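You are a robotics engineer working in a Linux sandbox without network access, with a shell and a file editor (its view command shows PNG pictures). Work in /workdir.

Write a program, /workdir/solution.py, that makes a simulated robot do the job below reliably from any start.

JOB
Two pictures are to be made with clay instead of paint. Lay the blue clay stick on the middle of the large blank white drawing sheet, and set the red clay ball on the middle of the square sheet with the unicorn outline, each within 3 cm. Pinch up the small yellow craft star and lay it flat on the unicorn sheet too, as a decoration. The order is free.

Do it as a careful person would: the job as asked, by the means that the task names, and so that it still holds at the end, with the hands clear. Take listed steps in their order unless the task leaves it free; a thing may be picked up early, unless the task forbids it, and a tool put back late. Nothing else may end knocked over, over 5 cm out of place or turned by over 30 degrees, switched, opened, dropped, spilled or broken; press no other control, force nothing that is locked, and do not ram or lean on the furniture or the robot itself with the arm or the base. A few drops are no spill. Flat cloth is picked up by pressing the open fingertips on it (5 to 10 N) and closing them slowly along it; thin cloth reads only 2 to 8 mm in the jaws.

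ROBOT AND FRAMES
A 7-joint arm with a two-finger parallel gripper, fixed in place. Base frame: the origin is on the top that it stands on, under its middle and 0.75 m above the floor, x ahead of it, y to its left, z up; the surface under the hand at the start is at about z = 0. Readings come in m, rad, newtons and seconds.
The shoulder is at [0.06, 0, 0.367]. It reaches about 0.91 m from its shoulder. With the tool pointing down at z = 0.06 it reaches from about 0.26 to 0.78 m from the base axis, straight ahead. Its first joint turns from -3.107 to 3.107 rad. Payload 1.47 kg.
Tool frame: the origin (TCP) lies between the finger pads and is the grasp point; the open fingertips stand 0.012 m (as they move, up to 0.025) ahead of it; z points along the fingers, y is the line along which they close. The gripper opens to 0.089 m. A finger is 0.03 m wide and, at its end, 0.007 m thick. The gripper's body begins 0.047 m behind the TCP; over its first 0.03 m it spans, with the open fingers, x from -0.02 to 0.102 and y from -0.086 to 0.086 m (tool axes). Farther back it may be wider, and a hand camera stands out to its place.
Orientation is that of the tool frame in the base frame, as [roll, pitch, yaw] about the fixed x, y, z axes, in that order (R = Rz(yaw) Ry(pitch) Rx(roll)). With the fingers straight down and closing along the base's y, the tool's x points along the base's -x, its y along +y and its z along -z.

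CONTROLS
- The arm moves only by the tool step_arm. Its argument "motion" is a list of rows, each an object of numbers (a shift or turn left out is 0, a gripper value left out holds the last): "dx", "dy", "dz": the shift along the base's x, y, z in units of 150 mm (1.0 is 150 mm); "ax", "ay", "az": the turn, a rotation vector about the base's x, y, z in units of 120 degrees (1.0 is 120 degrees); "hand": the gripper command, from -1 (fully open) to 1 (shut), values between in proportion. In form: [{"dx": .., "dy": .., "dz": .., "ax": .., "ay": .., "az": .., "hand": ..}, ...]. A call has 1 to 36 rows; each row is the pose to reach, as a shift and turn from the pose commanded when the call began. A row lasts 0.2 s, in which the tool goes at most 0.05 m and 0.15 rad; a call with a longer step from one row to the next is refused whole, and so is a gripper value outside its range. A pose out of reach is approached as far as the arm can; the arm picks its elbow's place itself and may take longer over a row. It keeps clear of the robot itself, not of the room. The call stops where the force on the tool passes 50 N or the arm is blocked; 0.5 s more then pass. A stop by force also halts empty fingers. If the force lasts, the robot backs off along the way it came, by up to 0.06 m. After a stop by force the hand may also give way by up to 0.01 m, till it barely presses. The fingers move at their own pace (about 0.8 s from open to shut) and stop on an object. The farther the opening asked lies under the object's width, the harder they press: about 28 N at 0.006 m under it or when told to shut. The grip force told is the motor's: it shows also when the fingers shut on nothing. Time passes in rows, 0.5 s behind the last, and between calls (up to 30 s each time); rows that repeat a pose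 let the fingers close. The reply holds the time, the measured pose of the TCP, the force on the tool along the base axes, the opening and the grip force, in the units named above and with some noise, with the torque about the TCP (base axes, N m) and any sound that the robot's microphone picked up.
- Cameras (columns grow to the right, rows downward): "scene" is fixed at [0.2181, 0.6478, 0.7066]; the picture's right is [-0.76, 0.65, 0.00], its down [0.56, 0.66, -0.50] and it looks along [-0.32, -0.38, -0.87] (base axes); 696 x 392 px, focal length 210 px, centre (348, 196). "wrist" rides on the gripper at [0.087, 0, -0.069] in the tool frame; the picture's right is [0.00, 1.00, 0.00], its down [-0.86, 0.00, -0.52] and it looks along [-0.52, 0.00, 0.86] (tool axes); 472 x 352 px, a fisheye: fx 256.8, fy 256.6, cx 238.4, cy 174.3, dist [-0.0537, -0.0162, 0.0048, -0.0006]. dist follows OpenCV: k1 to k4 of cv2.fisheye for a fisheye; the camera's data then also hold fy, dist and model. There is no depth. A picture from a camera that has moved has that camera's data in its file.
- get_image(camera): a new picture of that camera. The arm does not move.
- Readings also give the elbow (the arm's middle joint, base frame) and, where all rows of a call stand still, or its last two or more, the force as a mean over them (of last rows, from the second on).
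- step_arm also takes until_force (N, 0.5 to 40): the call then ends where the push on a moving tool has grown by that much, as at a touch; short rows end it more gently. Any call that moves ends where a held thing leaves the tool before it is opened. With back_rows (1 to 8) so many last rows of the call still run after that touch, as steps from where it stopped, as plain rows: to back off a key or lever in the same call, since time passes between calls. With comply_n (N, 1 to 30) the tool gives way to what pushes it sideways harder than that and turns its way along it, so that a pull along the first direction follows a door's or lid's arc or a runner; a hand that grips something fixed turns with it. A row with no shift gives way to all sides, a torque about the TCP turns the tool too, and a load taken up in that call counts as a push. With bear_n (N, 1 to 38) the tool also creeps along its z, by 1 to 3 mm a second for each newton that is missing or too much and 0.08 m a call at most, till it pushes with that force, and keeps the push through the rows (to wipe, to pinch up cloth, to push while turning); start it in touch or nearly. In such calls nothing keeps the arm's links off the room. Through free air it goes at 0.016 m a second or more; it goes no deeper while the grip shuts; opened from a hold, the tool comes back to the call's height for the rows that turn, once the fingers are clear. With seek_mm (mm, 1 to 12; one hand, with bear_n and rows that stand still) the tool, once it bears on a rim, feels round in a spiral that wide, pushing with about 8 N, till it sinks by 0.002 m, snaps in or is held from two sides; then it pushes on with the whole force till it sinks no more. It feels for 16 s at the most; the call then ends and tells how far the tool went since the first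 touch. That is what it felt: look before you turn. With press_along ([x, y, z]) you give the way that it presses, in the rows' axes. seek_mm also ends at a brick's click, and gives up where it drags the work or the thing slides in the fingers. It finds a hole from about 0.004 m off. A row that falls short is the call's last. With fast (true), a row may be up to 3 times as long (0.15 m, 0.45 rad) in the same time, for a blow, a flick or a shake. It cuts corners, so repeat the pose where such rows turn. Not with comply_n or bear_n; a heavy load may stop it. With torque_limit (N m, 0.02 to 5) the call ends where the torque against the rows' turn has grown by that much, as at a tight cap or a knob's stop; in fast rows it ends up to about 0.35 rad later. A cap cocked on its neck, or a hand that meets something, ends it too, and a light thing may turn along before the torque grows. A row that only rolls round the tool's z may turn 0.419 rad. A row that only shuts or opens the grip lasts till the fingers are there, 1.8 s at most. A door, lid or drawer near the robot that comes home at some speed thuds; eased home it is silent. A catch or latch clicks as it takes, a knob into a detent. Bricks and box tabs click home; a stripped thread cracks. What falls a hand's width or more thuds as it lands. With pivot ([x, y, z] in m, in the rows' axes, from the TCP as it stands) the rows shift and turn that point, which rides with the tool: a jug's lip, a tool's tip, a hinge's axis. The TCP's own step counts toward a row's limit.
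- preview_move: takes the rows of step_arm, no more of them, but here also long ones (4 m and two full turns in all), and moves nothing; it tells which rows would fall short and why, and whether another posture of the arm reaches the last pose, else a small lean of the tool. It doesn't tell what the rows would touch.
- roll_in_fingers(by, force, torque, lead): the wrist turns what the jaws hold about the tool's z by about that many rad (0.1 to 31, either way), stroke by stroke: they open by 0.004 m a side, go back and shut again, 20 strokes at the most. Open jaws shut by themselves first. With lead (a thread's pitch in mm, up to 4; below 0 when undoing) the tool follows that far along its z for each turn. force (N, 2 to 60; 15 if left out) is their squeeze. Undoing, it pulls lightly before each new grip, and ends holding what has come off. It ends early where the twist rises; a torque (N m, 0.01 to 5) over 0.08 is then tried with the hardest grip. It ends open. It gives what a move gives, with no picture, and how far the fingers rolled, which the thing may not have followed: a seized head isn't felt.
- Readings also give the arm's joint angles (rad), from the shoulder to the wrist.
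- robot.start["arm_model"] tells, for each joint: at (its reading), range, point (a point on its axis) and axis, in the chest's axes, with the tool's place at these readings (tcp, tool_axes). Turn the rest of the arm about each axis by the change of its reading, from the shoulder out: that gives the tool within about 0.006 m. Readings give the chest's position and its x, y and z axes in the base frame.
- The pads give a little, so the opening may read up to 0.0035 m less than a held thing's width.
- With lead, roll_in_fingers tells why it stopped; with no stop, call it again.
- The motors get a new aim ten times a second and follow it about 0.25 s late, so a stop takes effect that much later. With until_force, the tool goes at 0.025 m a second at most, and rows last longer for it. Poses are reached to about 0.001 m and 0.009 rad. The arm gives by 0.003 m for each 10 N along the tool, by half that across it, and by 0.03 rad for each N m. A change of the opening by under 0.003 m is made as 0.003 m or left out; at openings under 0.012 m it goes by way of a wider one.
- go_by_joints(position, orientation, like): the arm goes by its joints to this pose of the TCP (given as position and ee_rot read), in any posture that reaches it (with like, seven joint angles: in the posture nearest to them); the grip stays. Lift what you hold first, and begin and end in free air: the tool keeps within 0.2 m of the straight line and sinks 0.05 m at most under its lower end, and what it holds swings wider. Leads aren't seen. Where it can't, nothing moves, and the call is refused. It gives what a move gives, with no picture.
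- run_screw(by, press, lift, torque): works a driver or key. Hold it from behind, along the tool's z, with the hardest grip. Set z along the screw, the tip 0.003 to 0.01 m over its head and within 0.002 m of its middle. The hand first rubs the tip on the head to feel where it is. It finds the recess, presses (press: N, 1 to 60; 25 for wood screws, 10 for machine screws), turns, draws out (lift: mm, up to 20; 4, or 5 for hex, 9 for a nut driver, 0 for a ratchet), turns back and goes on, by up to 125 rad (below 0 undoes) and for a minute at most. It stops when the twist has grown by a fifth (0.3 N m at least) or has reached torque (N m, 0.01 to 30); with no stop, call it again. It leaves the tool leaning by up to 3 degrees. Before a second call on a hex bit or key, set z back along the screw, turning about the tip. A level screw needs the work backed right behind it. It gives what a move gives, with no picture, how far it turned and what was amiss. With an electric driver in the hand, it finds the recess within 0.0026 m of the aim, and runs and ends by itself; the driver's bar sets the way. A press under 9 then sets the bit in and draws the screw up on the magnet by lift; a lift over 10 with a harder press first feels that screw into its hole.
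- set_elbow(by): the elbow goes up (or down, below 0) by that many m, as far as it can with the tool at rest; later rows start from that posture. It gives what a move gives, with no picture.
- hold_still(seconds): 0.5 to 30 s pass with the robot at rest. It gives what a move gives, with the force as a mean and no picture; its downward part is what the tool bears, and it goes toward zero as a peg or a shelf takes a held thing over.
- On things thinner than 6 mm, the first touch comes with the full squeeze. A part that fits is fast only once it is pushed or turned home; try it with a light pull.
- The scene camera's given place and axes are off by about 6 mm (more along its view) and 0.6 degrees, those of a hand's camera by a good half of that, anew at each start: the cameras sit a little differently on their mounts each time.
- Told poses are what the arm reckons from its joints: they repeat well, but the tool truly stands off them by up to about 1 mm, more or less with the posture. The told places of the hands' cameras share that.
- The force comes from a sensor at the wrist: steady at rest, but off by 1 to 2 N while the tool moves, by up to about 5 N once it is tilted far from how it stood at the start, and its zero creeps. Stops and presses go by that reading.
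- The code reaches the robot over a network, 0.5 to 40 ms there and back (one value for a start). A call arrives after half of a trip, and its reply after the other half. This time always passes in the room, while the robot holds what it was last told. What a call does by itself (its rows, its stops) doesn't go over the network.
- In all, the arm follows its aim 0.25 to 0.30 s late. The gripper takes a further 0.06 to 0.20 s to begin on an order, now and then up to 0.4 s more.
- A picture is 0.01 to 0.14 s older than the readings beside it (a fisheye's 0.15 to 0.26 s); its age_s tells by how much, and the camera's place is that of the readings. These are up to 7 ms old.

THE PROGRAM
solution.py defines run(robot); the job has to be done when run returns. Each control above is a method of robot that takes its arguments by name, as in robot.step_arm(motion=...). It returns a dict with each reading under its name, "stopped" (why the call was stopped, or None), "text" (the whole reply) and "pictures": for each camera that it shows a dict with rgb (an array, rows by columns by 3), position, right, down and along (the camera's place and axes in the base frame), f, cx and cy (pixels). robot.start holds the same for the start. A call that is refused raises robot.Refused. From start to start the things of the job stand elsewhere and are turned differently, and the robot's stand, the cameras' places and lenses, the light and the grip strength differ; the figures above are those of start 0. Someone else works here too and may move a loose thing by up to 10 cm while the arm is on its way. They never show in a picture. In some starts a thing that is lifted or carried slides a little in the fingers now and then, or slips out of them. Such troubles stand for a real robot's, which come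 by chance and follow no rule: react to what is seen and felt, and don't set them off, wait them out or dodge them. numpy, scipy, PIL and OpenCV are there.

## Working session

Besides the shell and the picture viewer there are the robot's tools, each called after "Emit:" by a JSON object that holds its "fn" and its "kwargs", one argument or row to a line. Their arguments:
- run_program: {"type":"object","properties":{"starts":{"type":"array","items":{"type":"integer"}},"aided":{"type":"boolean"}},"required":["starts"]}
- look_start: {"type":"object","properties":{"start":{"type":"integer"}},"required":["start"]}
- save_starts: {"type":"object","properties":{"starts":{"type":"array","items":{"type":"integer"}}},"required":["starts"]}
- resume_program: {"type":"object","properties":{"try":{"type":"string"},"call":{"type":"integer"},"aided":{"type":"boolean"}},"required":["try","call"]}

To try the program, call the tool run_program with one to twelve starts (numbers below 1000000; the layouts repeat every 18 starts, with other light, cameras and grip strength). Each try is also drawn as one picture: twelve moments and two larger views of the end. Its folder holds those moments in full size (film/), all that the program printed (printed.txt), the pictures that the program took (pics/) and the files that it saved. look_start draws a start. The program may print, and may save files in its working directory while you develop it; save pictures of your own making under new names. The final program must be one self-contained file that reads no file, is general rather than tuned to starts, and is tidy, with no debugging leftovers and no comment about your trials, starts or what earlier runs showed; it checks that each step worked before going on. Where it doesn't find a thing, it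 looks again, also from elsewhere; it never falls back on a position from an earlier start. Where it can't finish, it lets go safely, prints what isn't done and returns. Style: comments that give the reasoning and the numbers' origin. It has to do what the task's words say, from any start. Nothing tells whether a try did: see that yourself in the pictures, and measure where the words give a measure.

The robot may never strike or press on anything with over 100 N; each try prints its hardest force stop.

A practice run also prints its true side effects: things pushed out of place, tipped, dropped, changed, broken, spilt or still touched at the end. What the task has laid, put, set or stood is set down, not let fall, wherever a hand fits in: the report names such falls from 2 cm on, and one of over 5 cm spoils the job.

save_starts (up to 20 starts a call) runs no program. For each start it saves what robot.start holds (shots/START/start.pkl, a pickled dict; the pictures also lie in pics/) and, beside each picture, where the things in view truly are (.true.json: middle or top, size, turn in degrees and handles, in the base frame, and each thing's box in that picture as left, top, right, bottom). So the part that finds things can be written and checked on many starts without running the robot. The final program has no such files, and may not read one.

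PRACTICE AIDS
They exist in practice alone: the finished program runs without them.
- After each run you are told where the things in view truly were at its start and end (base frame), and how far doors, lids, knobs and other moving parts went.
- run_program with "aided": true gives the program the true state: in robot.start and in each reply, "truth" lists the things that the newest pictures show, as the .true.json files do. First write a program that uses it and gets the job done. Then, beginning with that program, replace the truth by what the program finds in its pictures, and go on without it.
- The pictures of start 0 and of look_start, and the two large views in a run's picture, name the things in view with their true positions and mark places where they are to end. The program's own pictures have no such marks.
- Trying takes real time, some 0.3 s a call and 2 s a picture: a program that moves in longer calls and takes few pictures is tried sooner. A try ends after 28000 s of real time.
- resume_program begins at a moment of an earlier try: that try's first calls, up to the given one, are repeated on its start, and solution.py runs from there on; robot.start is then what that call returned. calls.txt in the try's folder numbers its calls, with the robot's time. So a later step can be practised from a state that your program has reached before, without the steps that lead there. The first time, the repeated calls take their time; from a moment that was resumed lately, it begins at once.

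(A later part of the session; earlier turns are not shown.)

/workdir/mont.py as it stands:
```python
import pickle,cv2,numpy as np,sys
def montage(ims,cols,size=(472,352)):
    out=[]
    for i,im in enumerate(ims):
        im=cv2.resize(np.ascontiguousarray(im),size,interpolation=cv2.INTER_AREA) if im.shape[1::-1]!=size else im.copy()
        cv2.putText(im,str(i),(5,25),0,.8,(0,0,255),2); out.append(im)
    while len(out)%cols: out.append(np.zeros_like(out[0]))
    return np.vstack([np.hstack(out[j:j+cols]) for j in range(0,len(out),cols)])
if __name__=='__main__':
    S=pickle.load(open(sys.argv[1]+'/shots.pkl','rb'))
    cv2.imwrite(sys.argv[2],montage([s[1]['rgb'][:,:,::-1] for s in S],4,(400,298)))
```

View /workdir/viz/a.png

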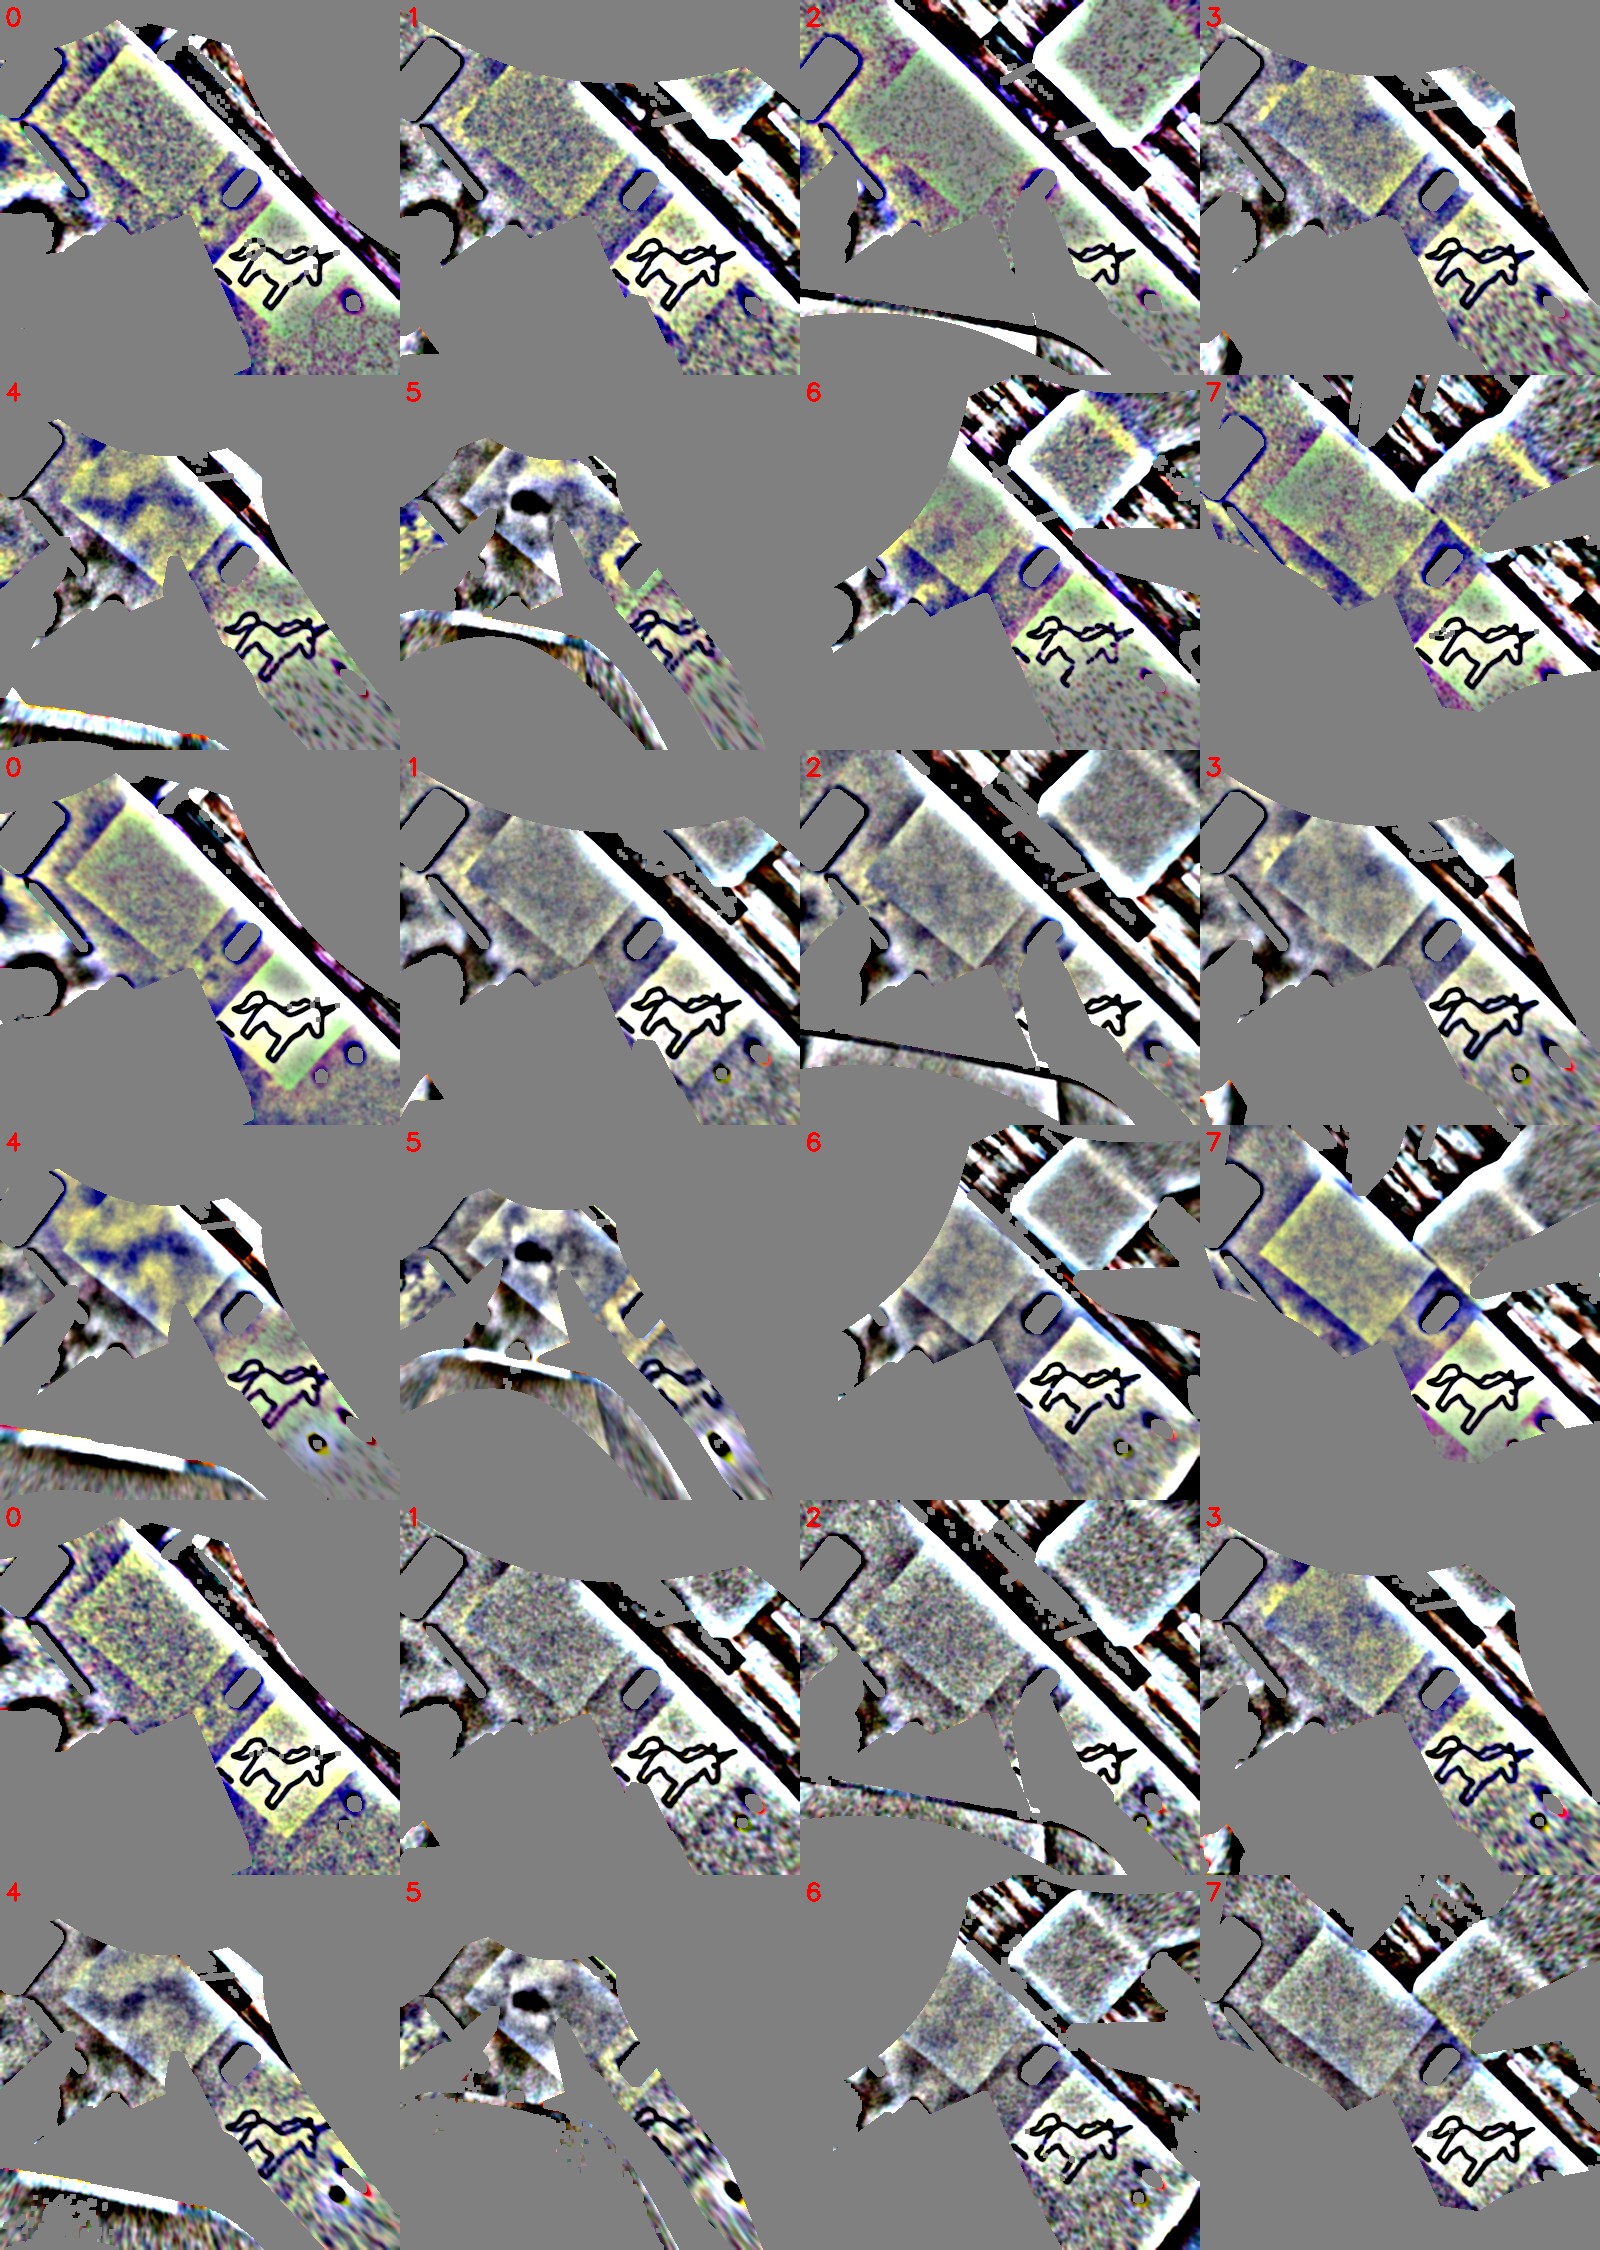

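```bash
cd /workdir; cat > solution.py <<'E'
import numpy as np, pickle
from scipy.spatial.transform import Rotation as Rot

def Rz(a): return Rot.from_rotvec([0,0,a]).as_matrix()
DOWN=np.diag([1.,-1.,-1.])
def H(w): return float(np.clip(1-2*w/0.089,-1,1))
class A:
    def __init__(s,r): s.r=r; s.last=r.start; s.shots=[]
    def pose(s): return np.array(s.last['position']),Rot.from_euler('xyz',s.last['ee_rot']).as_matrix()
    def move(s,p,R,hand=None,step=0.04,**k):
        p0,R0=s.pose(); d=np.array(p)-p0; w=Rot.from_matrix(R@R0.T).as_rotvec()
        n=int(max(np.linalg.norm(d)/step,np.linalg.norm(w)/0.13))+1
        rows=[]
        for i in range(1,n+1):
            f=i/n
            row=dict(zip(('dx','dy','dz','ax','ay','az'),map(float,np.r_[d*f/0.15,w*f/np.radians(120)])))
            if hand is not None: row['hand']=hand
            rows.append(row)
        s.last=s.r.step_arm(motion=rows,**k)
        print('move',np.round(p,4),s.last['position'],s.last['force'],s.last['grip_width'],s.last['grip_force'],s.last['stopped'])
    def grip(s,w):
        s.last=s.r.step_arm(motion=[{'hand':H(w)}])
        print('grip',w,s.last['position'],s.last['force'],s.last['grip_width'],s.last['grip_force'],s.last['stopped'])
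    def snap(s,c='wrist'):
        r=s.r.get_image(camera=c); s.shots.append((c,r['pictures'][c],r.get('truth')))
        return r
def R_(yaw,tilt=0): return Rz(yaw)@DOWN@Rot.from_rotvec([0,tilt,0]).as_matrix()
def run(robot):
    a=A(robot)
    T={}
    tr=robot.start['truth']
    print(type(tr))
    for t in (tr if isinstance(tr,list) else tr['things']):
        if t['name'] not in T and not (t['name']=='clay ball' and t['centre'][2]>0.011) and not (t['name']=='craft star' and t['centre'][2]>0.005): T[t['name']]=t
    p,R=a.pose()
    a.move([p[0],p[1],0.32],R)
    az=0.3
    r=robot.go_by_joints(position=[0.45*np.cos(az),0.45*np.sin(az),0.32],orientation=list(Rot.from_matrix(R_(az)).as_euler('xyz')),like=[az,0,0,2.2,0,1.0,0])
    a.last=r
    a.move([0.42,0.1,0.04],R_(az))
    for w in (0.089,0.06,0.045,0.035,0.025,0.015,0.0):
        a.grip(w)
        a.move([0.42,0.1,0.005],R_(az),step=0.002,until_force=2)
        print(a.last['text'] if w==0.06 else '')
        a.last=robot.hold_still(seconds=0.5); print('still',a.last['position'],a.last['force'])
        a.move([0.42,0.1,0.035],R_(az))
    a.move([0.42,0.1,0.1],R_(az))
    for n,yaw,w0 in (('clay ball',0.5,0.017),('clay stick',np.radians(51),0.02),('craft star',np.radians(157-90-72),0.024)):
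        c=T[n]['centre']
        a.grip(0.04)
        a.move([c[0],c[1],0.1],R_(yaw)); a.snap()
        a.move([c[0],c[1],0.05],R_(yaw)); a.snap()
        a.move([c[0],c[1],0.027],R_(yaw),step=0.005,until_force=3); a.snap()
        for w in np.arange(w0+0.007,w0-0.0055,-0.003):
            a.grip(w)
        a.snap()
        a.move([c[0],c[1],0.1],R_(yaw)); r=a.snap()
        print([t for t in r['truth'] if t['name']==n][:1])
        a.move([c[0],c[1],0.028],R_(yaw),step=0.005,until_force=3)
        a.grip(0.04)
        a.move([c[0],c[1],0.1],R_(yaw)); r=a.snap()
        print([t for t in r['truth'] if t['name']==n][:1])
    pickle.dump(a.shots,open('shots.pkl','wb'))
E
```

```text
(no output)
```

Emit:
{"fn": "run_program", "kwargs": {
  "starts": [0],
  "aided": true
}}

```text
start 0: the program ran to its end; ended at 101 s after 89 calls; force stops 0; side effects: none; picture: runs/003_start0/film.png
truly, at the start (base frame, m): clay stick middle [0.283, 0.467, 0.005]; drawing sheet middle [0.099, 0.58, 0.0], its own corners [[0.147, 0.405, 0.0], [0.281, 0.567, 0.0], [0.052, 0.756, 0.0], [-0.082, 0.594, 0.0]], 100% lying open; clay ball middle [0.509, 0.241, 0.008]; unicorn outline sheet middle [0.368, 0.311, 0.0], its own corners [[0.219, 0.303, 0.001], [0.375, 0.163, 0.0], [0.516, 0.319, 0.0], [0.36, 0.459, 0.0]], 100% lying open; craft star middle [0.555, 0.061, 0.003], turned 157.0 degrees; pencil tin lid middle [0.503, -0.148, 0.017], turned to -0.0 degrees (shut 0.0, open 115.0); pencil tin middle [0.506, -0.145, 0.008], turned -45.0 degrees; eraser middle [0.658, -0.021, 0.006], turned -45.0 degrees; small rolling pin middle [0.404, -0.218, 0.015], turned -42.0 degrees; rubber stamp middle [0.665, -0.269, 0.039], turned -35.0 degrees; rainbow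 outline sheet middle [0.795, -0.138, 0.0], its own corners [[0.647, -0.133, 0.0], [0.79, -0.286, 0.0], [0.944, -0.143, 0.0], [0.801, 0.011, 0.0]], 100% lying open; clay ball middle [0.291, -0.204, 0.012]; craft star middle [0.576, -0.339, 0.007], turned 29.0 degrees; clay ball middle [0.266, -0.225, 0.013]; craft star middle [0.606, -0.355, 0.007], turned -8.0 degrees; craft star middle [0.551, -0.364, 0.007], turned 66.0 degrees
truly, at the end (base frame, m): clay stick middle [0.284, 0.467, 0.005]; drawing sheet middle [0.099, 0.58, 0.0], its own corners [[0.147, 0.405, 0.0], [0.281, 0.567, 0.0], [0.052, 0.756, 0.0], [-0.082, 0.594, 0.0]], 100% lying open; clay ball middle [0.51, 0.239, 0.009]; unicorn outline sheet middle [0.368, 0.311, 0.0], its own corners [[0.219, 0.303, 0.001], [0.375, 0.163, 0.0], [0.516, 0.319, 0.0], [0.36, 0.459, 0.0]], 100% lying open; craft star middle [0.556, 0.058, 0.003], turned 157.0 degrees; eraser middle [0.658, -0.021, 0.006], turned -45.0 degrees; pencil tin lid middle [0.503, -0.148, 0.017], turned to -0.0 degrees (shut 0.0, open 115.0); pencil tin middle [0.506, -0.145, 0.008], turned -45.0 degrees; rainbow outline sheet middle [0.795, -0.138, 0.0], its own corners [[0.647, -0.133, 0.0], [0.79, -0.286, 0.0], [0.944, -0.143, 0.0], [0.801, 0.011, 0.0]], 100% lying open; small rolling pin middle [0.404, -0.218, 0.015], turned -42.0 degrees; rubber stamp middle [0.665, -0.269, 0.039], turned -35.0 degrees; clay ball middle [0.291, -0.204, 0.012]; clay ball middle [0.266, -0.225, 0.013]; shallow dish middle [0.58, -0.368, 0.009], turned -45.0 degrees; modelling board middle [0.318, -0.297, 0.003], turned -43.0 degrees; paper sheet middle [0.146, 0.202, 0.0], its own corners [[0.114, 0.023, 0.0], [0.304, 0.112, 0.0], [0.179, 0.381, 0.0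], [-0.012, 0.292, 0.0]], 100% lying open
truly, parts that move: pencil tin lid turns from 0 (shut) to 115 (open) degrees: -0 at the start, -0 to -0 on the way, -0 at the end; sharpener switch slides from 0 (shut) to 12 (open) mm: 0 at the start, 0 to 0 on the way, 0 at the end
0264] [-0.1, 0.2, 0.2] 0.04 0.1 None
grip 0.027 [0.2821, 0.4666, 0.0266] [0.0, 0.2, 0.2] 0.0268 0.0 None
grip 0.024 [0.2821, 0.4666, 0.0265] [-0.1, 0.0, 0.2] 0.024 0.0 None
grip 0.021 [0.2821, 0.4666, 0.0265] [-0.3, -0.1, 0.2] 0.0208 0.1 None
grip 0.018000000000000002 [0.2821, 0.4667, 0.0266] [-0.1, 0.0, 0.7] 0.0188 8.5 None
grip 0.015000000000000003 [0.2821, 0.4667, 0.0268] [-0.2, 0.0, 0.9] 0.0172 9.8 None
move [0.283 0.467 0.1  ] [0.2828, 0.4667, 0.101] [0.1, -0.1, -0.1] 0.0168 9.2 None
[{'name': 'clay stick', 'centre': [0.284, 0.467, 0.079], 'corners': [[0.314, 0.488, 0.079], [0.299, 0.5, 0.079], [0.254, 0.445, 0.079], [0.269, 0.433, 0.079]], 'top_z': 0.084}]
move [0.283 0.467 0.028] [0.2831, 0.4671, 0.0271] [-0.5, -0.1, 0.7] 0.0168 9.3 None
grip 0.04 [0.2831, 0.467, 0.027] [-0.6, 0.0, 0.2] 0.04 0.0 None
move [0.283 0.467 0.1  ] [0.2837, 0.4668, 0.1005] [0.0, 0.0, -0.1] 0.04 0.0 None
[{'name': 'clay stick', 'centre': [0.284, 0.467, 0.005], 'corners': [[0.314, 0.488, 0.005], [0.299, 0.5, 0.005], [0.255, 0.445, 0.005], [0.27, 0.433, 0.005]], 'top_z': 0.01}]
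grip 0.04 [0.2836, 0.4668, 0.1] [-0.1, 0.1, 0.0] 0.04 0.1 None
move [0.555 0.061 0.1  ] [0.5549, 0.061, 0.0998] [-0.1, -0.1, -0.1] 0.04 0.0 None
move [0.555 0.061 0.05 ] [0.5556, 0.0617, 0.0506] [0.0, 0.3, 0.5] 0.04 0.0 None
move [0.555 0.061 0.027] [0.5542, 0.0604, 0.0268] [-0.4, 0.1, 0.2] 0.04 0.1 None
grip 0.031 [0.5543, 0.0603, 0.0268] [-0.2, -0.1, 0.4] 0.0308 0.0 None
grip 0.028 [0.5543, 0.0604, 0.0267] [-0.2, 0.2, 0.2] 0.028 0.1 None
grip 0.025 [0.5543, 0.0604, 0.0267] [-0.1, 0.2, 0.2] 0.0248 0.1 None
grip 0.022000000000000002 [0.5546, 0.0604, 0.0273] [0.5, 0.1, 1.9] 0.022 0.0 None
grip 0.019000000000000003 [0.5544, 0.0611, 0.0281] [-0.8, 0.6, 3.9] 0.0192 0.0 None
move [0.555 0.061 0.1  ] [0.5545, 0.0603, 0.0987] [-0.2, 0.3, 0.4] 0.0192 0.1 None
[{'name': 'craft star', 'centre': [0.556, 0.058, 0.003], 'size': [0.026, 0.024, 0.006], 'yaw': 157.0, 'tilt': 0, 'foot_top_z': [0.0, 0.006]}]
move [0.555 0.061 0.028] [0.556, 0.0611, 0.0286] [-0.3, -0.1, 1.6] 0.0192 0.1 stopped in row 15: the force on the tool changed by as much as was asked; the commanded pose now lies on the row's line, as far along as the tool got
grip 0.04 [0.5556, 0.0611, 0.0284] [-0.3, 0.1, 0.2] 0.0404 0.0 None
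move [0.555 0.061 0.1  ] [0.555, 0.0609, 0.1004] [-0.1, 0.5, -0.2] 0.0404 0.0 None
[{'name': 'craft star', 'centre': [0.556, 0.058, 0.003], 'size': [0.026, 0.024, 0.006], 'yaw': 157.0, 'tilt': 0, 'foot_top_z': [0.0, 0.006]}]
```

```bash
cd /workdir; cut -c1-220 runs/003_start0/printed.txt | head -75; python3 mont.py runs/003_start0 viz/a.png
```

```text
<class 'list'>
move [ 0.5329 -0.0391  0.32  ] [0.5334, -0.0395, 0.3199] [0.0, 0.1, -0.1] 0.0888 0.0 None
move [0.42 0.1  0.04] [0.4203, 0.0999, 0.0402] [0.1, 0.0, 0.3] 0.0888 0.0 None
grip 0.089 [0.4195, 0.1003, 0.04] [-0.2, -0.4, -0.1] 0.0888 0.0 None
move [0.42  0.1   0.005] [0.4198, 0.1004, 0.0125] [0.0, 0.2, 0.4] 0.0888 0.0 stopped in row 16: the force on the tool changed by as much as was asked; the commanded pose now lies on the row's line, as far along as the to

still [0.4198, 0.1003, 0.0125] [0.0, 0.1, 0.1]
move [0.42  0.1   0.035] [0.4198, 0.0996, 0.0348] [0.0, 0.1, 0.0] 0.0888 0.0 None
grip 0.06 [0.4206, 0.1, 0.0348] [-0.3, -0.1, 0.0] 0.06 0.0 None
move [0.42  0.1   0.005] [0.4206, 0.0998, 0.0212] [-0.4, -0.7, 0.9] 0.06 0.2 stopped in row 9: the force on the tool changed by as much as was asked; the commanded pose now lies on the row's line, as far along as the too
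t: 16.9
position: [0.4206, 0.0998, 0.0212]
ee_rot: [3.141, 0.0, 0.298]
force: [-0.4, -0.7, 0.9]
torque: [0.05, -0.06, 0.0]
grip_width: 0.06
grip_force: 0.2
joint angles: [0.279, 0.492, -0.005, 2.543, 0.021, 0.106, -0.045]
elbow: [0.2379, 0.0511, 0.6001]
joints allow a turn about the tool's z of: [4.014, -3.84]
chest position: [-0.0001, -0.0002, 0.367]
chest axes: [[1.0, 0.0, 0.0], [0.0, 1.0, 0.0], [0.0, 0.0, 1.0]]
stopped in row 9: the force on the tool changed by as much as was asked; the commanded pose now lies on the row's line, as far along as the tool got
still [0.4206, 0.0999, 0.0212] [-0.3, -0.4, 0.6]
move [0.42  0.1   0.035] [0.4193, 0.0998, 0.035] [0.0, 0.2, -0.3] 0.06 0.1 None
grip 0.045 [0.4194, 0.0998, 0.035] [-0.3, 0.1, -0.1] 0.0448 0.2 None
move [0.42  0.1   0.005] [0.4201, 0.0999, 0.0235] [0.0, 0.0, 0.4] 0.0448 0.1 stopped in row 8: the force on the tool changed by as much as was asked; the commanded pose now lies on the row's line, as far along as the too

still [0.4201, 0.0999, 0.0235] [0.1, 0.2, 0.4]
move [0.42  0.1   0.035] [0.4192, 0.0999, 0.0351] [0.1, -0.2, 0.3] 0.0448 0.0 None
grip 0.035 [0.4195, 0.1, 0.035] [-0.1, 0.3, 0.2] 0.0348 0.0 None
move [0.42  0.1   0.005] [0.4201, 0.1002, 0.0247] [-0.2, -0.4, 1.0] 0.0348 0.1 stopped in row 8: the force on the tool changed by as much as was asked; the commanded pose now lies on the row's line, as far along as the t

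still [0.4201, 0.1002, 0.0247] [0.2, 0.2, 0.4]
move [0.42  0.1   0.035] [0.4191, 0.1002, 0.0345] [0.1, 0.0, -0.3] 0.0348 0.1 None
grip 0.025 [0.4193, 0.1002, 0.0345] [0.1, -0.2, 0.0] 0.0248 0.2 None
move [0.42  0.1   0.005] [0.4206, 0.0997, 0.0252] [0.1, -0.2, -0.1] 0.0248 0.0 stopped in row 7: the force on the tool changed by as much as was asked; the commanded pose now lies on the row's line, as far along as the t

still [0.4205, 0.0997, 0.0252] [0.0, 0.0, 0.0]
move [0.42  0.1   0.035] [0.4188, 0.1004, 0.0347] [0.2, 0.0, -0.2] 0.0248 0.1 None
grip 0.015 [0.4193, 0.1004, 0.0347] [0.0, -0.1, -0.2] 0.0148 0.0 None
move [0.42  0.1   0.005] [0.4206, 0.0999, 0.0253] [0.3, -0.1, 0.0] 0.0148 0.1 stopped in row 7: the force on the tool changed by as much as was asked; the commanded pose now lies on the row's line, as far along as the to

still [0.4205, 0.0998, 0.0253] [0.1, 0.0, 0.3]
move [0.42  0.1   0.035] [0.4189, 0.0996, 0.0344] [-0.1, 0.1, -0.1] 0.0148 0.1 None
grip 0.0 [0.4192, 0.0997, 0.0345] [0.0, 0.0, 0.1] 0.0 22.3 None
move [0.42  0.1   0.005] [0.4202, 0.1007, 0.0245] [-0.5, 0.0, 1.8] 0.0 22.8 stopped in row 8: the force on the tool changed by as much as was asked; the commanded pose now lies on the row's line, as far along as the tool

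still [0.4202, 0.1007, 0.0245] [-0.1, 0.4, 0.2]
move [0.42  0.1   0.035] [0.4193, 0.0987, 0.0347] [0.2, 0.0, 0.1] 0.0 22.9 None
move [0.42 0.1  0.1 ] [0.4199, 0.1001, 0.1008] [0.1, -0.1, 0.0] 0.0 22.5 None
grip 0.04 [0.42, 0.1004, 0.0999] [-0.1, 0.0, 0.0] 0.04 0.0 None
move [0.509 0.241 0.1  ] [0.5101, 0.2416, 0.1001] [-0.2, 0.0, 0.2] 0.04 0.0 None
move [0.509 0.241 0.05 ] [0.509, 0.2408, 0.05] [0.2, 0.0, 0.1] 0.04 0.1 None
move [0.509 0.241 0.027] [0.5086, 0.2408, 0.0274] [0.0, -0.1, 0.2] 0.04 0.2 None
grip 0.024 [0.5086, 0.2408, 0.0272] [0.0, -0.3, -0.3] 0.024 0.0 None
grip 0.021 [0.5086, 0.2408, 0.0272] [0.1, 0.0, 0.0] 0.0208 0.0 None
grip 0.018000000000000002 [0.5086, 0.2408, 0.0272] [-0.1, -0.3, -0.2] 0.0184 0.9 None
grip 0.015000000000000003 [0.5086, 0.241, 0.0274] [-0.1, -0.1, 0.9] 0.012 19.1 None
grip 0.012000000000000004 [0.5086, 0.2408, 0.0275] [0.0, -0.2, -0.3] 0.0128 3.8 None
move [0.509 0.241 0.1  ] [0.5087, 0.2412, 0.1003] [-0.1, 0.0, -0.1] 0.0128 3.4 None
[{'name': 'clay ball', 'centre': [0.509, 0.24, 0.082], 'corners': [[0.515, 0.248, 0.079], [0.499, 0.239, 0.082], [0.503, 0.232, 0.079], [0.518, 0.241, 0.083]], 'top_z': 0.091}]
move [0.509 0.241 0.028] [0.5089, 0.2408, 0.0272] [-0.4, -0.1, 0.2] 0.0128 4.1 None
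grip 0.04 [0.5089, 0.2408, 0.0272] [-0.3, -0.1, -0.2] 0.04 0.1 None
move [0.509 0.241 0.1  ] [0.5092, 0.2411, 0.1007] [-0.2, -0.2, -0.4] 0.04 0.0 None
[{'name': 'clay ball', 'centre': [0.51, 0.239, 0.009], 'corners': [[0.516, 0.247, 0.007], [0.499, 0.238, 0.009], [0.504, 0.231, 0.006], [0.519, 0.239, 0.01]], 'top_z': 0.018}]
grip 0.04 [0.5092, 0.2413, 0.1002] [-0.2, 0.0, 0.2] 0.04 0.0 None
move [0.283 0.467 0.1  ] [0.2837, 0.4673, 0.1002] [0.2, 0.2, -0.1] 0.04 0.1 None
move [0.283 0.467 0.05 ] [0.2829, 0.4671, 0.0498] [-0.2, 0.3, 0.3] 0.04 0.0 None
move [0.283 0.467 0.027] [0.2821, 0.4666, 0.0264] [-0.1, 0.2, 0.2] 0.04 0.1 None
grip 0.027 [0.2821, 0.4666, 0.0266] [0.0, 0.2, 0.2] 0.0268 0.0 None
grip 0.024 [0.2821, 0.4666, 0.0265] [-0.1, 0.0, 0.2] 0.024 0.0 None
grip 0.021 [0.2821, 0.4666, 0.0265] [-0.3, -0.1, 0.2] 0.0208 0.1 None
grip 0.018000000000000002 [0.2821, 0.4667, 0.0266] [-0.1, 0.0, 0.7] 0.0188 8.5 None
grip 0.015000000000000003 [0.2821, 0.4667, 0.0268] [-0.2, 0.0, 0.9] 0.0172 9.8 None
```

View /workdir/viz/a.png

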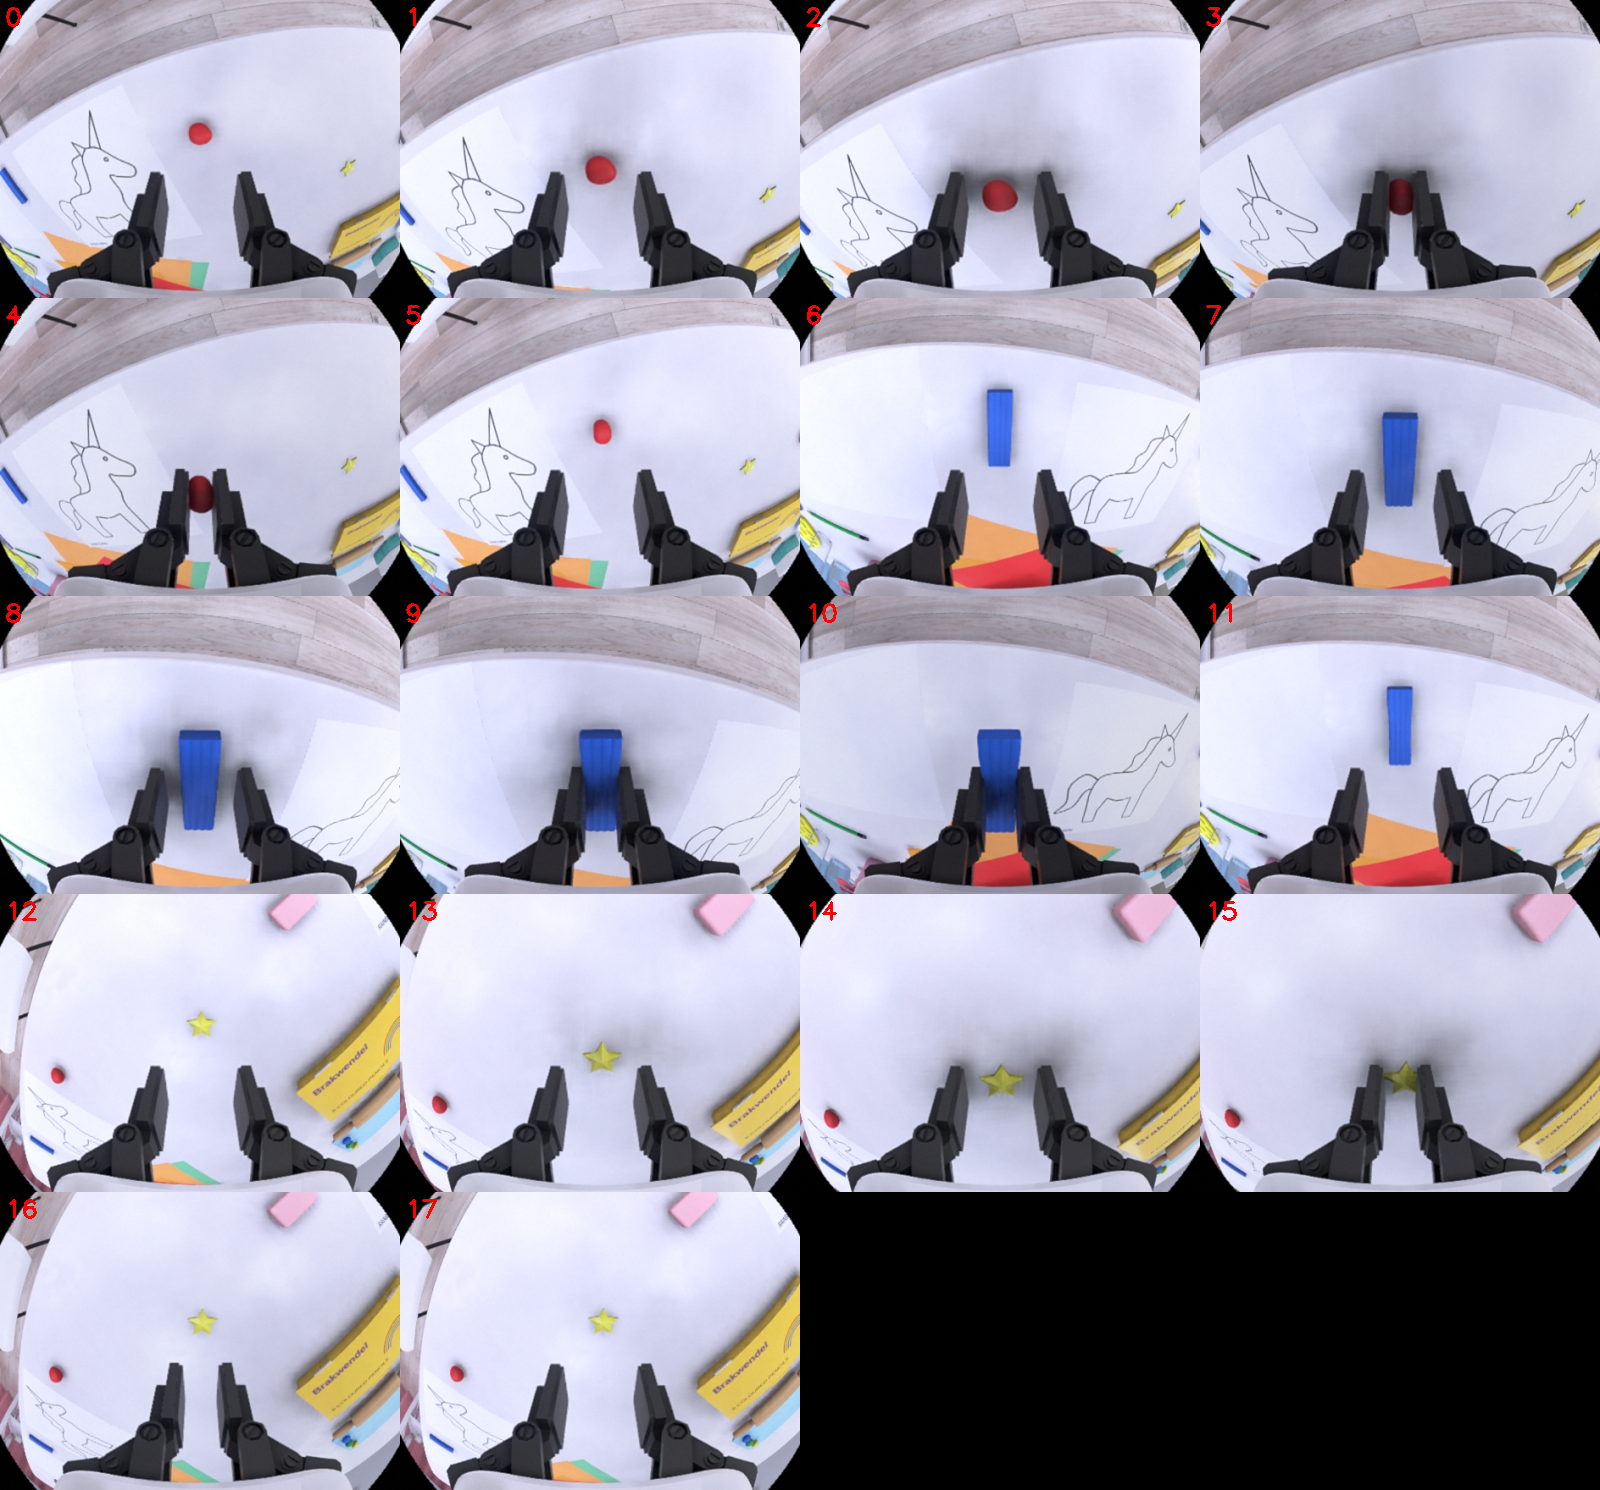

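```bash
cd /workdir; python3 - <<'E'
s=open('solution.py').read()
s=s[:s.index("    a.move([0.42,0.1,0.04]")]
open('exp_head.py','w').write(s)
s+='''
    def truth(n):
        r=a.snap()
        L=[t for t in r['truth'] if t['name']==n]
        p=a.pose()[0]
        t=min(L,key=lambda t:np.hypot(t['centre'][0]-p[0],t['centre'][1]-p[1]))
        t.pop('box',None); print('   TRUTH',t); return t
    for n,yaw,ws in (('clay ball',0.5,(0.019,0.018,0.0175,0.017,0.0165,0.016)),('clay stick',np.radians(51),(0.02,0.0195,0.019,0.0185))):
        c=T[n]['centre']
        a.grip(0.035)
        a.move([c[0],c[1],0.07],R_(yaw))
        for w in ws:
            a.move([c[0],c[1],0.027],R_(yaw),step=0.01)
            a.grip(w+0.004);a.grip(w)
            a.move([c[0],c[1],0.04],R_(yaw),step=0.01); truth(n)
            a.last=robot.hold_still(seconds=2); print('still',a.last['grip_width'],a.last['grip_force'])
            a.move([c[0],c[1],0.027],R_(yaw),step=0.01)
            a.grip(0.035)
        a.move([c[0],c[1],0.07],R_(yaw)); truth(n)
    n='craft star'; t=T[n]
    for off,dz,w in ((0,0,0.021),(18,0,0.021),(0,0.0005,0.021),(0,0.0005,0.018),(18,0.0005,0.018),(36,0,0.018)):
        c=t['centre']; yaw=np.radians((t['yaw']+off)%72)
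        print('STAR',off,dz,w)
        a.grip(0.036)
        a.move([c[0],c[1],0.06],R_(yaw)); a.snap()
        a.move([c[0],c[1],0.03],R_(yaw))
        a.move([c[0],c[1],0.02],R_(yaw),step=0.002,until_force=2)
        p=a.pose()[0]
        if dz: a.move(p+[0,0,dz],R_(yaw))
        a.grip(0.028);a.grip(w)
        a.move([c[0],c[1],0.04],R_(yaw),step=0.01); truth(n)
        a.move([c[0],c[1],0.02],R_(yaw),step=0.002,until_force=2)
        a.grip(0.036)
        a.move([c[0],c[1],0.06],R_(yaw)); t=truth(n)
    pickle.dump(a.shots,open('shots.pkl','wb'))
'''
open('solution.py','w').write(s)
E
```

```text
(no output)
```

Emit:
{"fn": "run_program", "kwargs": {
  "starts": [0],
  "aided": true
}}

```text
start 0: the program ran to its end; ended at 180 s after 171 calls; force stops 0; side effects: none; picture: runs/004_start0/film.png
truly, at the start (base frame, m): clay stick middle [0.283, 0.467, 0.005]; drawing sheet middle [0.099, 0.58, 0.0], its own corners [[0.147, 0.405, 0.0], [0.281, 0.567, 0.0], [0.052, 0.756, 0.0], [-0.082, 0.594, 0.0]], 100% lying open; clay ball middle [0.509, 0.241, 0.008]; unicorn outline sheet middle [0.368, 0.311, 0.0], its own corners [[0.219, 0.303, 0.001], [0.375, 0.163, 0.0], [0.516, 0.319, 0.0], [0.36, 0.459, 0.0]], 100% lying open; craft star middle [0.555, 0.061, 0.003], turned 157.0 degrees; pencil tin lid middle [0.503, -0.148, 0.017], turned to -0.0 degrees (shut 0.0, open 115.0); pencil tin middle [0.506, -0.145, 0.008], turned -45.0 degrees; eraser middle [0.658, -0.021, 0.006], turned -45.0 degrees; small rolling pin middle [0.404, -0.218, 0.015], turned -42.0 degrees; rubber stamp middle [0.665, -0.269, 0.039], turned -35.0 degrees; rainbow outline sheet middle [0.795, -0.138, 0.0], its own corners [[0.647, -0.133, 0.0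], [0.79, -0.286, 0.0], [0.944, -0.143, 0.0], [0.801, 0.011, 0.0]], 100% lying open; clay ball middle [0.291, -0.204, 0.012]; craft star middle [0.576, -0.339, 0.007], turned 29.0 degrees; clay ball middle [0.266, -0.225, 0.013]; craft star middle [0.606, -0.355, 0.007], turned -8.0 degrees; craft star middle [0.551, -0.364, 0.007], turned 66.0 degrees
truly, at the end (base frame, m): clay stick middle [0.283, 0.465, 0.005]; drawing sheet middle [0.099, 0.58, 0.0], its own corners [[0.147, 0.405, 0.0], [0.281, 0.567, 0.0], [0.052, 0.756, 0.0], [-0.082, 0.594, 0.0]], 100% lying open; clay ball middle [0.514, 0.242, 0.008]; unicorn outline sheet middle [0.368, 0.311, 0.0], its own corners [[0.219, 0.303, 0.001], [0.375, 0.163, 0.0], [0.516, 0.319, 0.0], [0.36, 0.459, 0.0]], 100% lying open; craft star middle [0.56, 0.064, 0.003], turned 158.0 degrees; eraser middle [0.658, -0.021, 0.006], turned -45.0 degrees; pencil tin middle [0.506, -0.145, 0.008], turned -45.0 degrees; pencil tin lid middle [0.503, -0.148, 0.017], turned to -0.0 degrees (shut 0.0, open 115.0); rainbow outline sheet middle [0.795, -0.138, 0.0], its own corners [[0.647, -0.133, 0.0], [0.79, -0.286, 0.0], [0.944, -0.143, 0.0], [0.801, 0.011, 0.0]], 100% lying open; small rolling pin middle [0.404, -0.218, 0.015], turned -42.0 degrees; rubber stamp middle [0.665, -0.269, 0.039], turned -35.0 degrees; shallow dish middle [0.58, -0.368, 0.009], turned -45.0 degrees; modelling board middle [0.318, -0.297, 0.003], turned -43.0 degrees; paper sheet middle [0.146, 0.202, 0.0], its own corners [[0.114, 0.023, 0.0], [0.304, 0.112, 0.0], [0.179, 0.381, 0.0], [-0.012, 0.292, 0.0]], 100% lying open
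truly, parts that move: pencil tin lid turns from 0 (shut) to 115 (open) degrees: -0 at the start, -0 to -0 on the way, -0 at the end; sharpener switch slides from 0 (shut) to 12 (open) mm: 0 at the start, 0 to 0 on the way, 0 at the end
ed in row 5: the force on the tool changed by as much as was asked; the commanded pose now lies on the row's line, as far along as the tool got
move [0.5572 0.0641 0.0252] [0.5572, 0.0641, 0.0247] [-0.2, 0.2, 0.3] 0.036 0.0 None
grip 0.028 [0.5574, 0.0639, 0.0252] [-0.1, -0.1, 1.7] 0.028 0.2 None
grip 0.018 [0.5573, 0.0639, 0.0253] [-0.2, 0.3, 0.5] 0.0256 27.0 None
move [0.557 0.064 0.04 ] [0.5561, 0.0638, 0.0399] [-0.2, 0.1, 0.2] 0.0256 27.5 None
   TRUTH {'name': 'craft star', 'centre': [0.556, 0.064, 0.017], 'size': [0.026, 0.024, 0.006], 'yaw': 158.0, 'tilt': 0, 'foot_top_z': [0.014, 0.02]}
move [0.557 0.064 0.02 ] [0.5579, 0.0646, 0.0255] [-0.6, 0.2, 1.1] 0.0256 27.5 stopped in row 10: the force on the tool changed by as much as was asked; the commanded pose now lies on the row's line, as far along as the tool got
grip 0.036 [0.5579, 0.0646, 0.0253] [-0.3, 0.5, 0.3] 0.036 0.0 None
move [0.557 0.064 0.06 ] [0.5562, 0.0638, 0.0597] [-0.1, 0.0, 0.4] 0.036 0.0 None
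   TRUTH {'name': 'craft star', 'centre': [0.558, 0.064, 0.003], 'size': [0.026, 0.024, 0.006], 'yaw': 158.0, 'tilt': 0, 'foot_top_z': [0.0, 0.006]}
STAR 36 0 0.018
grip 0.036 [0.5562, 0.0638, 0.0597] [-0.2, 0.4, 0.4] 0.036 0.1 None
move [0.558 0.064 0.06 ] [0.5587, 0.0637, 0.0605] [-0.2, 0.2, 0.5] 0.036 0.0 None
move [0.558 0.064 0.03 ] [0.5579, 0.064, 0.0299] [-0.2, 0.4, 0.5] 0.036 0.1 None
move [0.558 0.064 0.02 ] [0.5577, 0.0646, 0.025] [-0.3, 0.3, 0.9] 0.036 0.5 stopped in row 4: the force on the tool changed by as much as was asked; the commanded pose now lies on the row's line, as far along as the tool got
grip 0.028 [0.5578, 0.0649, 0.0255] [-0.7, 1.2, 1.7] 0.028 0.4 None
grip 0.018 [0.5578, 0.0643, 0.0254] [-0.9, 0.2, 3.0] 0.0244 24.6 None
move [0.558 0.064 0.04 ] [0.5572, 0.0636, 0.0391] [-0.3, 0.0, 0.2] 0.0244 23.9 None
   TRUTH {'name': 'craft star', 'centre': [0.559, 0.063, 0.017], 'size': [0.026, 0.024, 0.006], 'yaw': 158.0, 'tilt': 0, 'foot_top_z': [0.014, 0.02]}
move [0.558 0.064 0.02 ] [0.5586, 0.0644, 0.0253] [-0.3, 0.1, 0.8] 0.0244 24.3 stopped in row 10: the force on the tool changed by as much as was asked; the commanded pose now lies on the row's line, as far along as the tool got
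grip 0.036 [0.5585, 0.0644, 0.0251] [-0.2, 0.1, 0.4] 0.036 0.0 None
move [0.558 0.064 0.06 ] [0.5579, 0.0636, 0.0607] [0.0, 0.1, 0.3] 0.036 0.1 None
   TRUTH {'name': 'craft star', 'centre': [0.56, 0.064, 0.003], 'size': [0.026, 0.024, 0.006], 'yaw': 158.0, 'tilt': 0, 'foot_top_z': [0.0, 0.006]}
```

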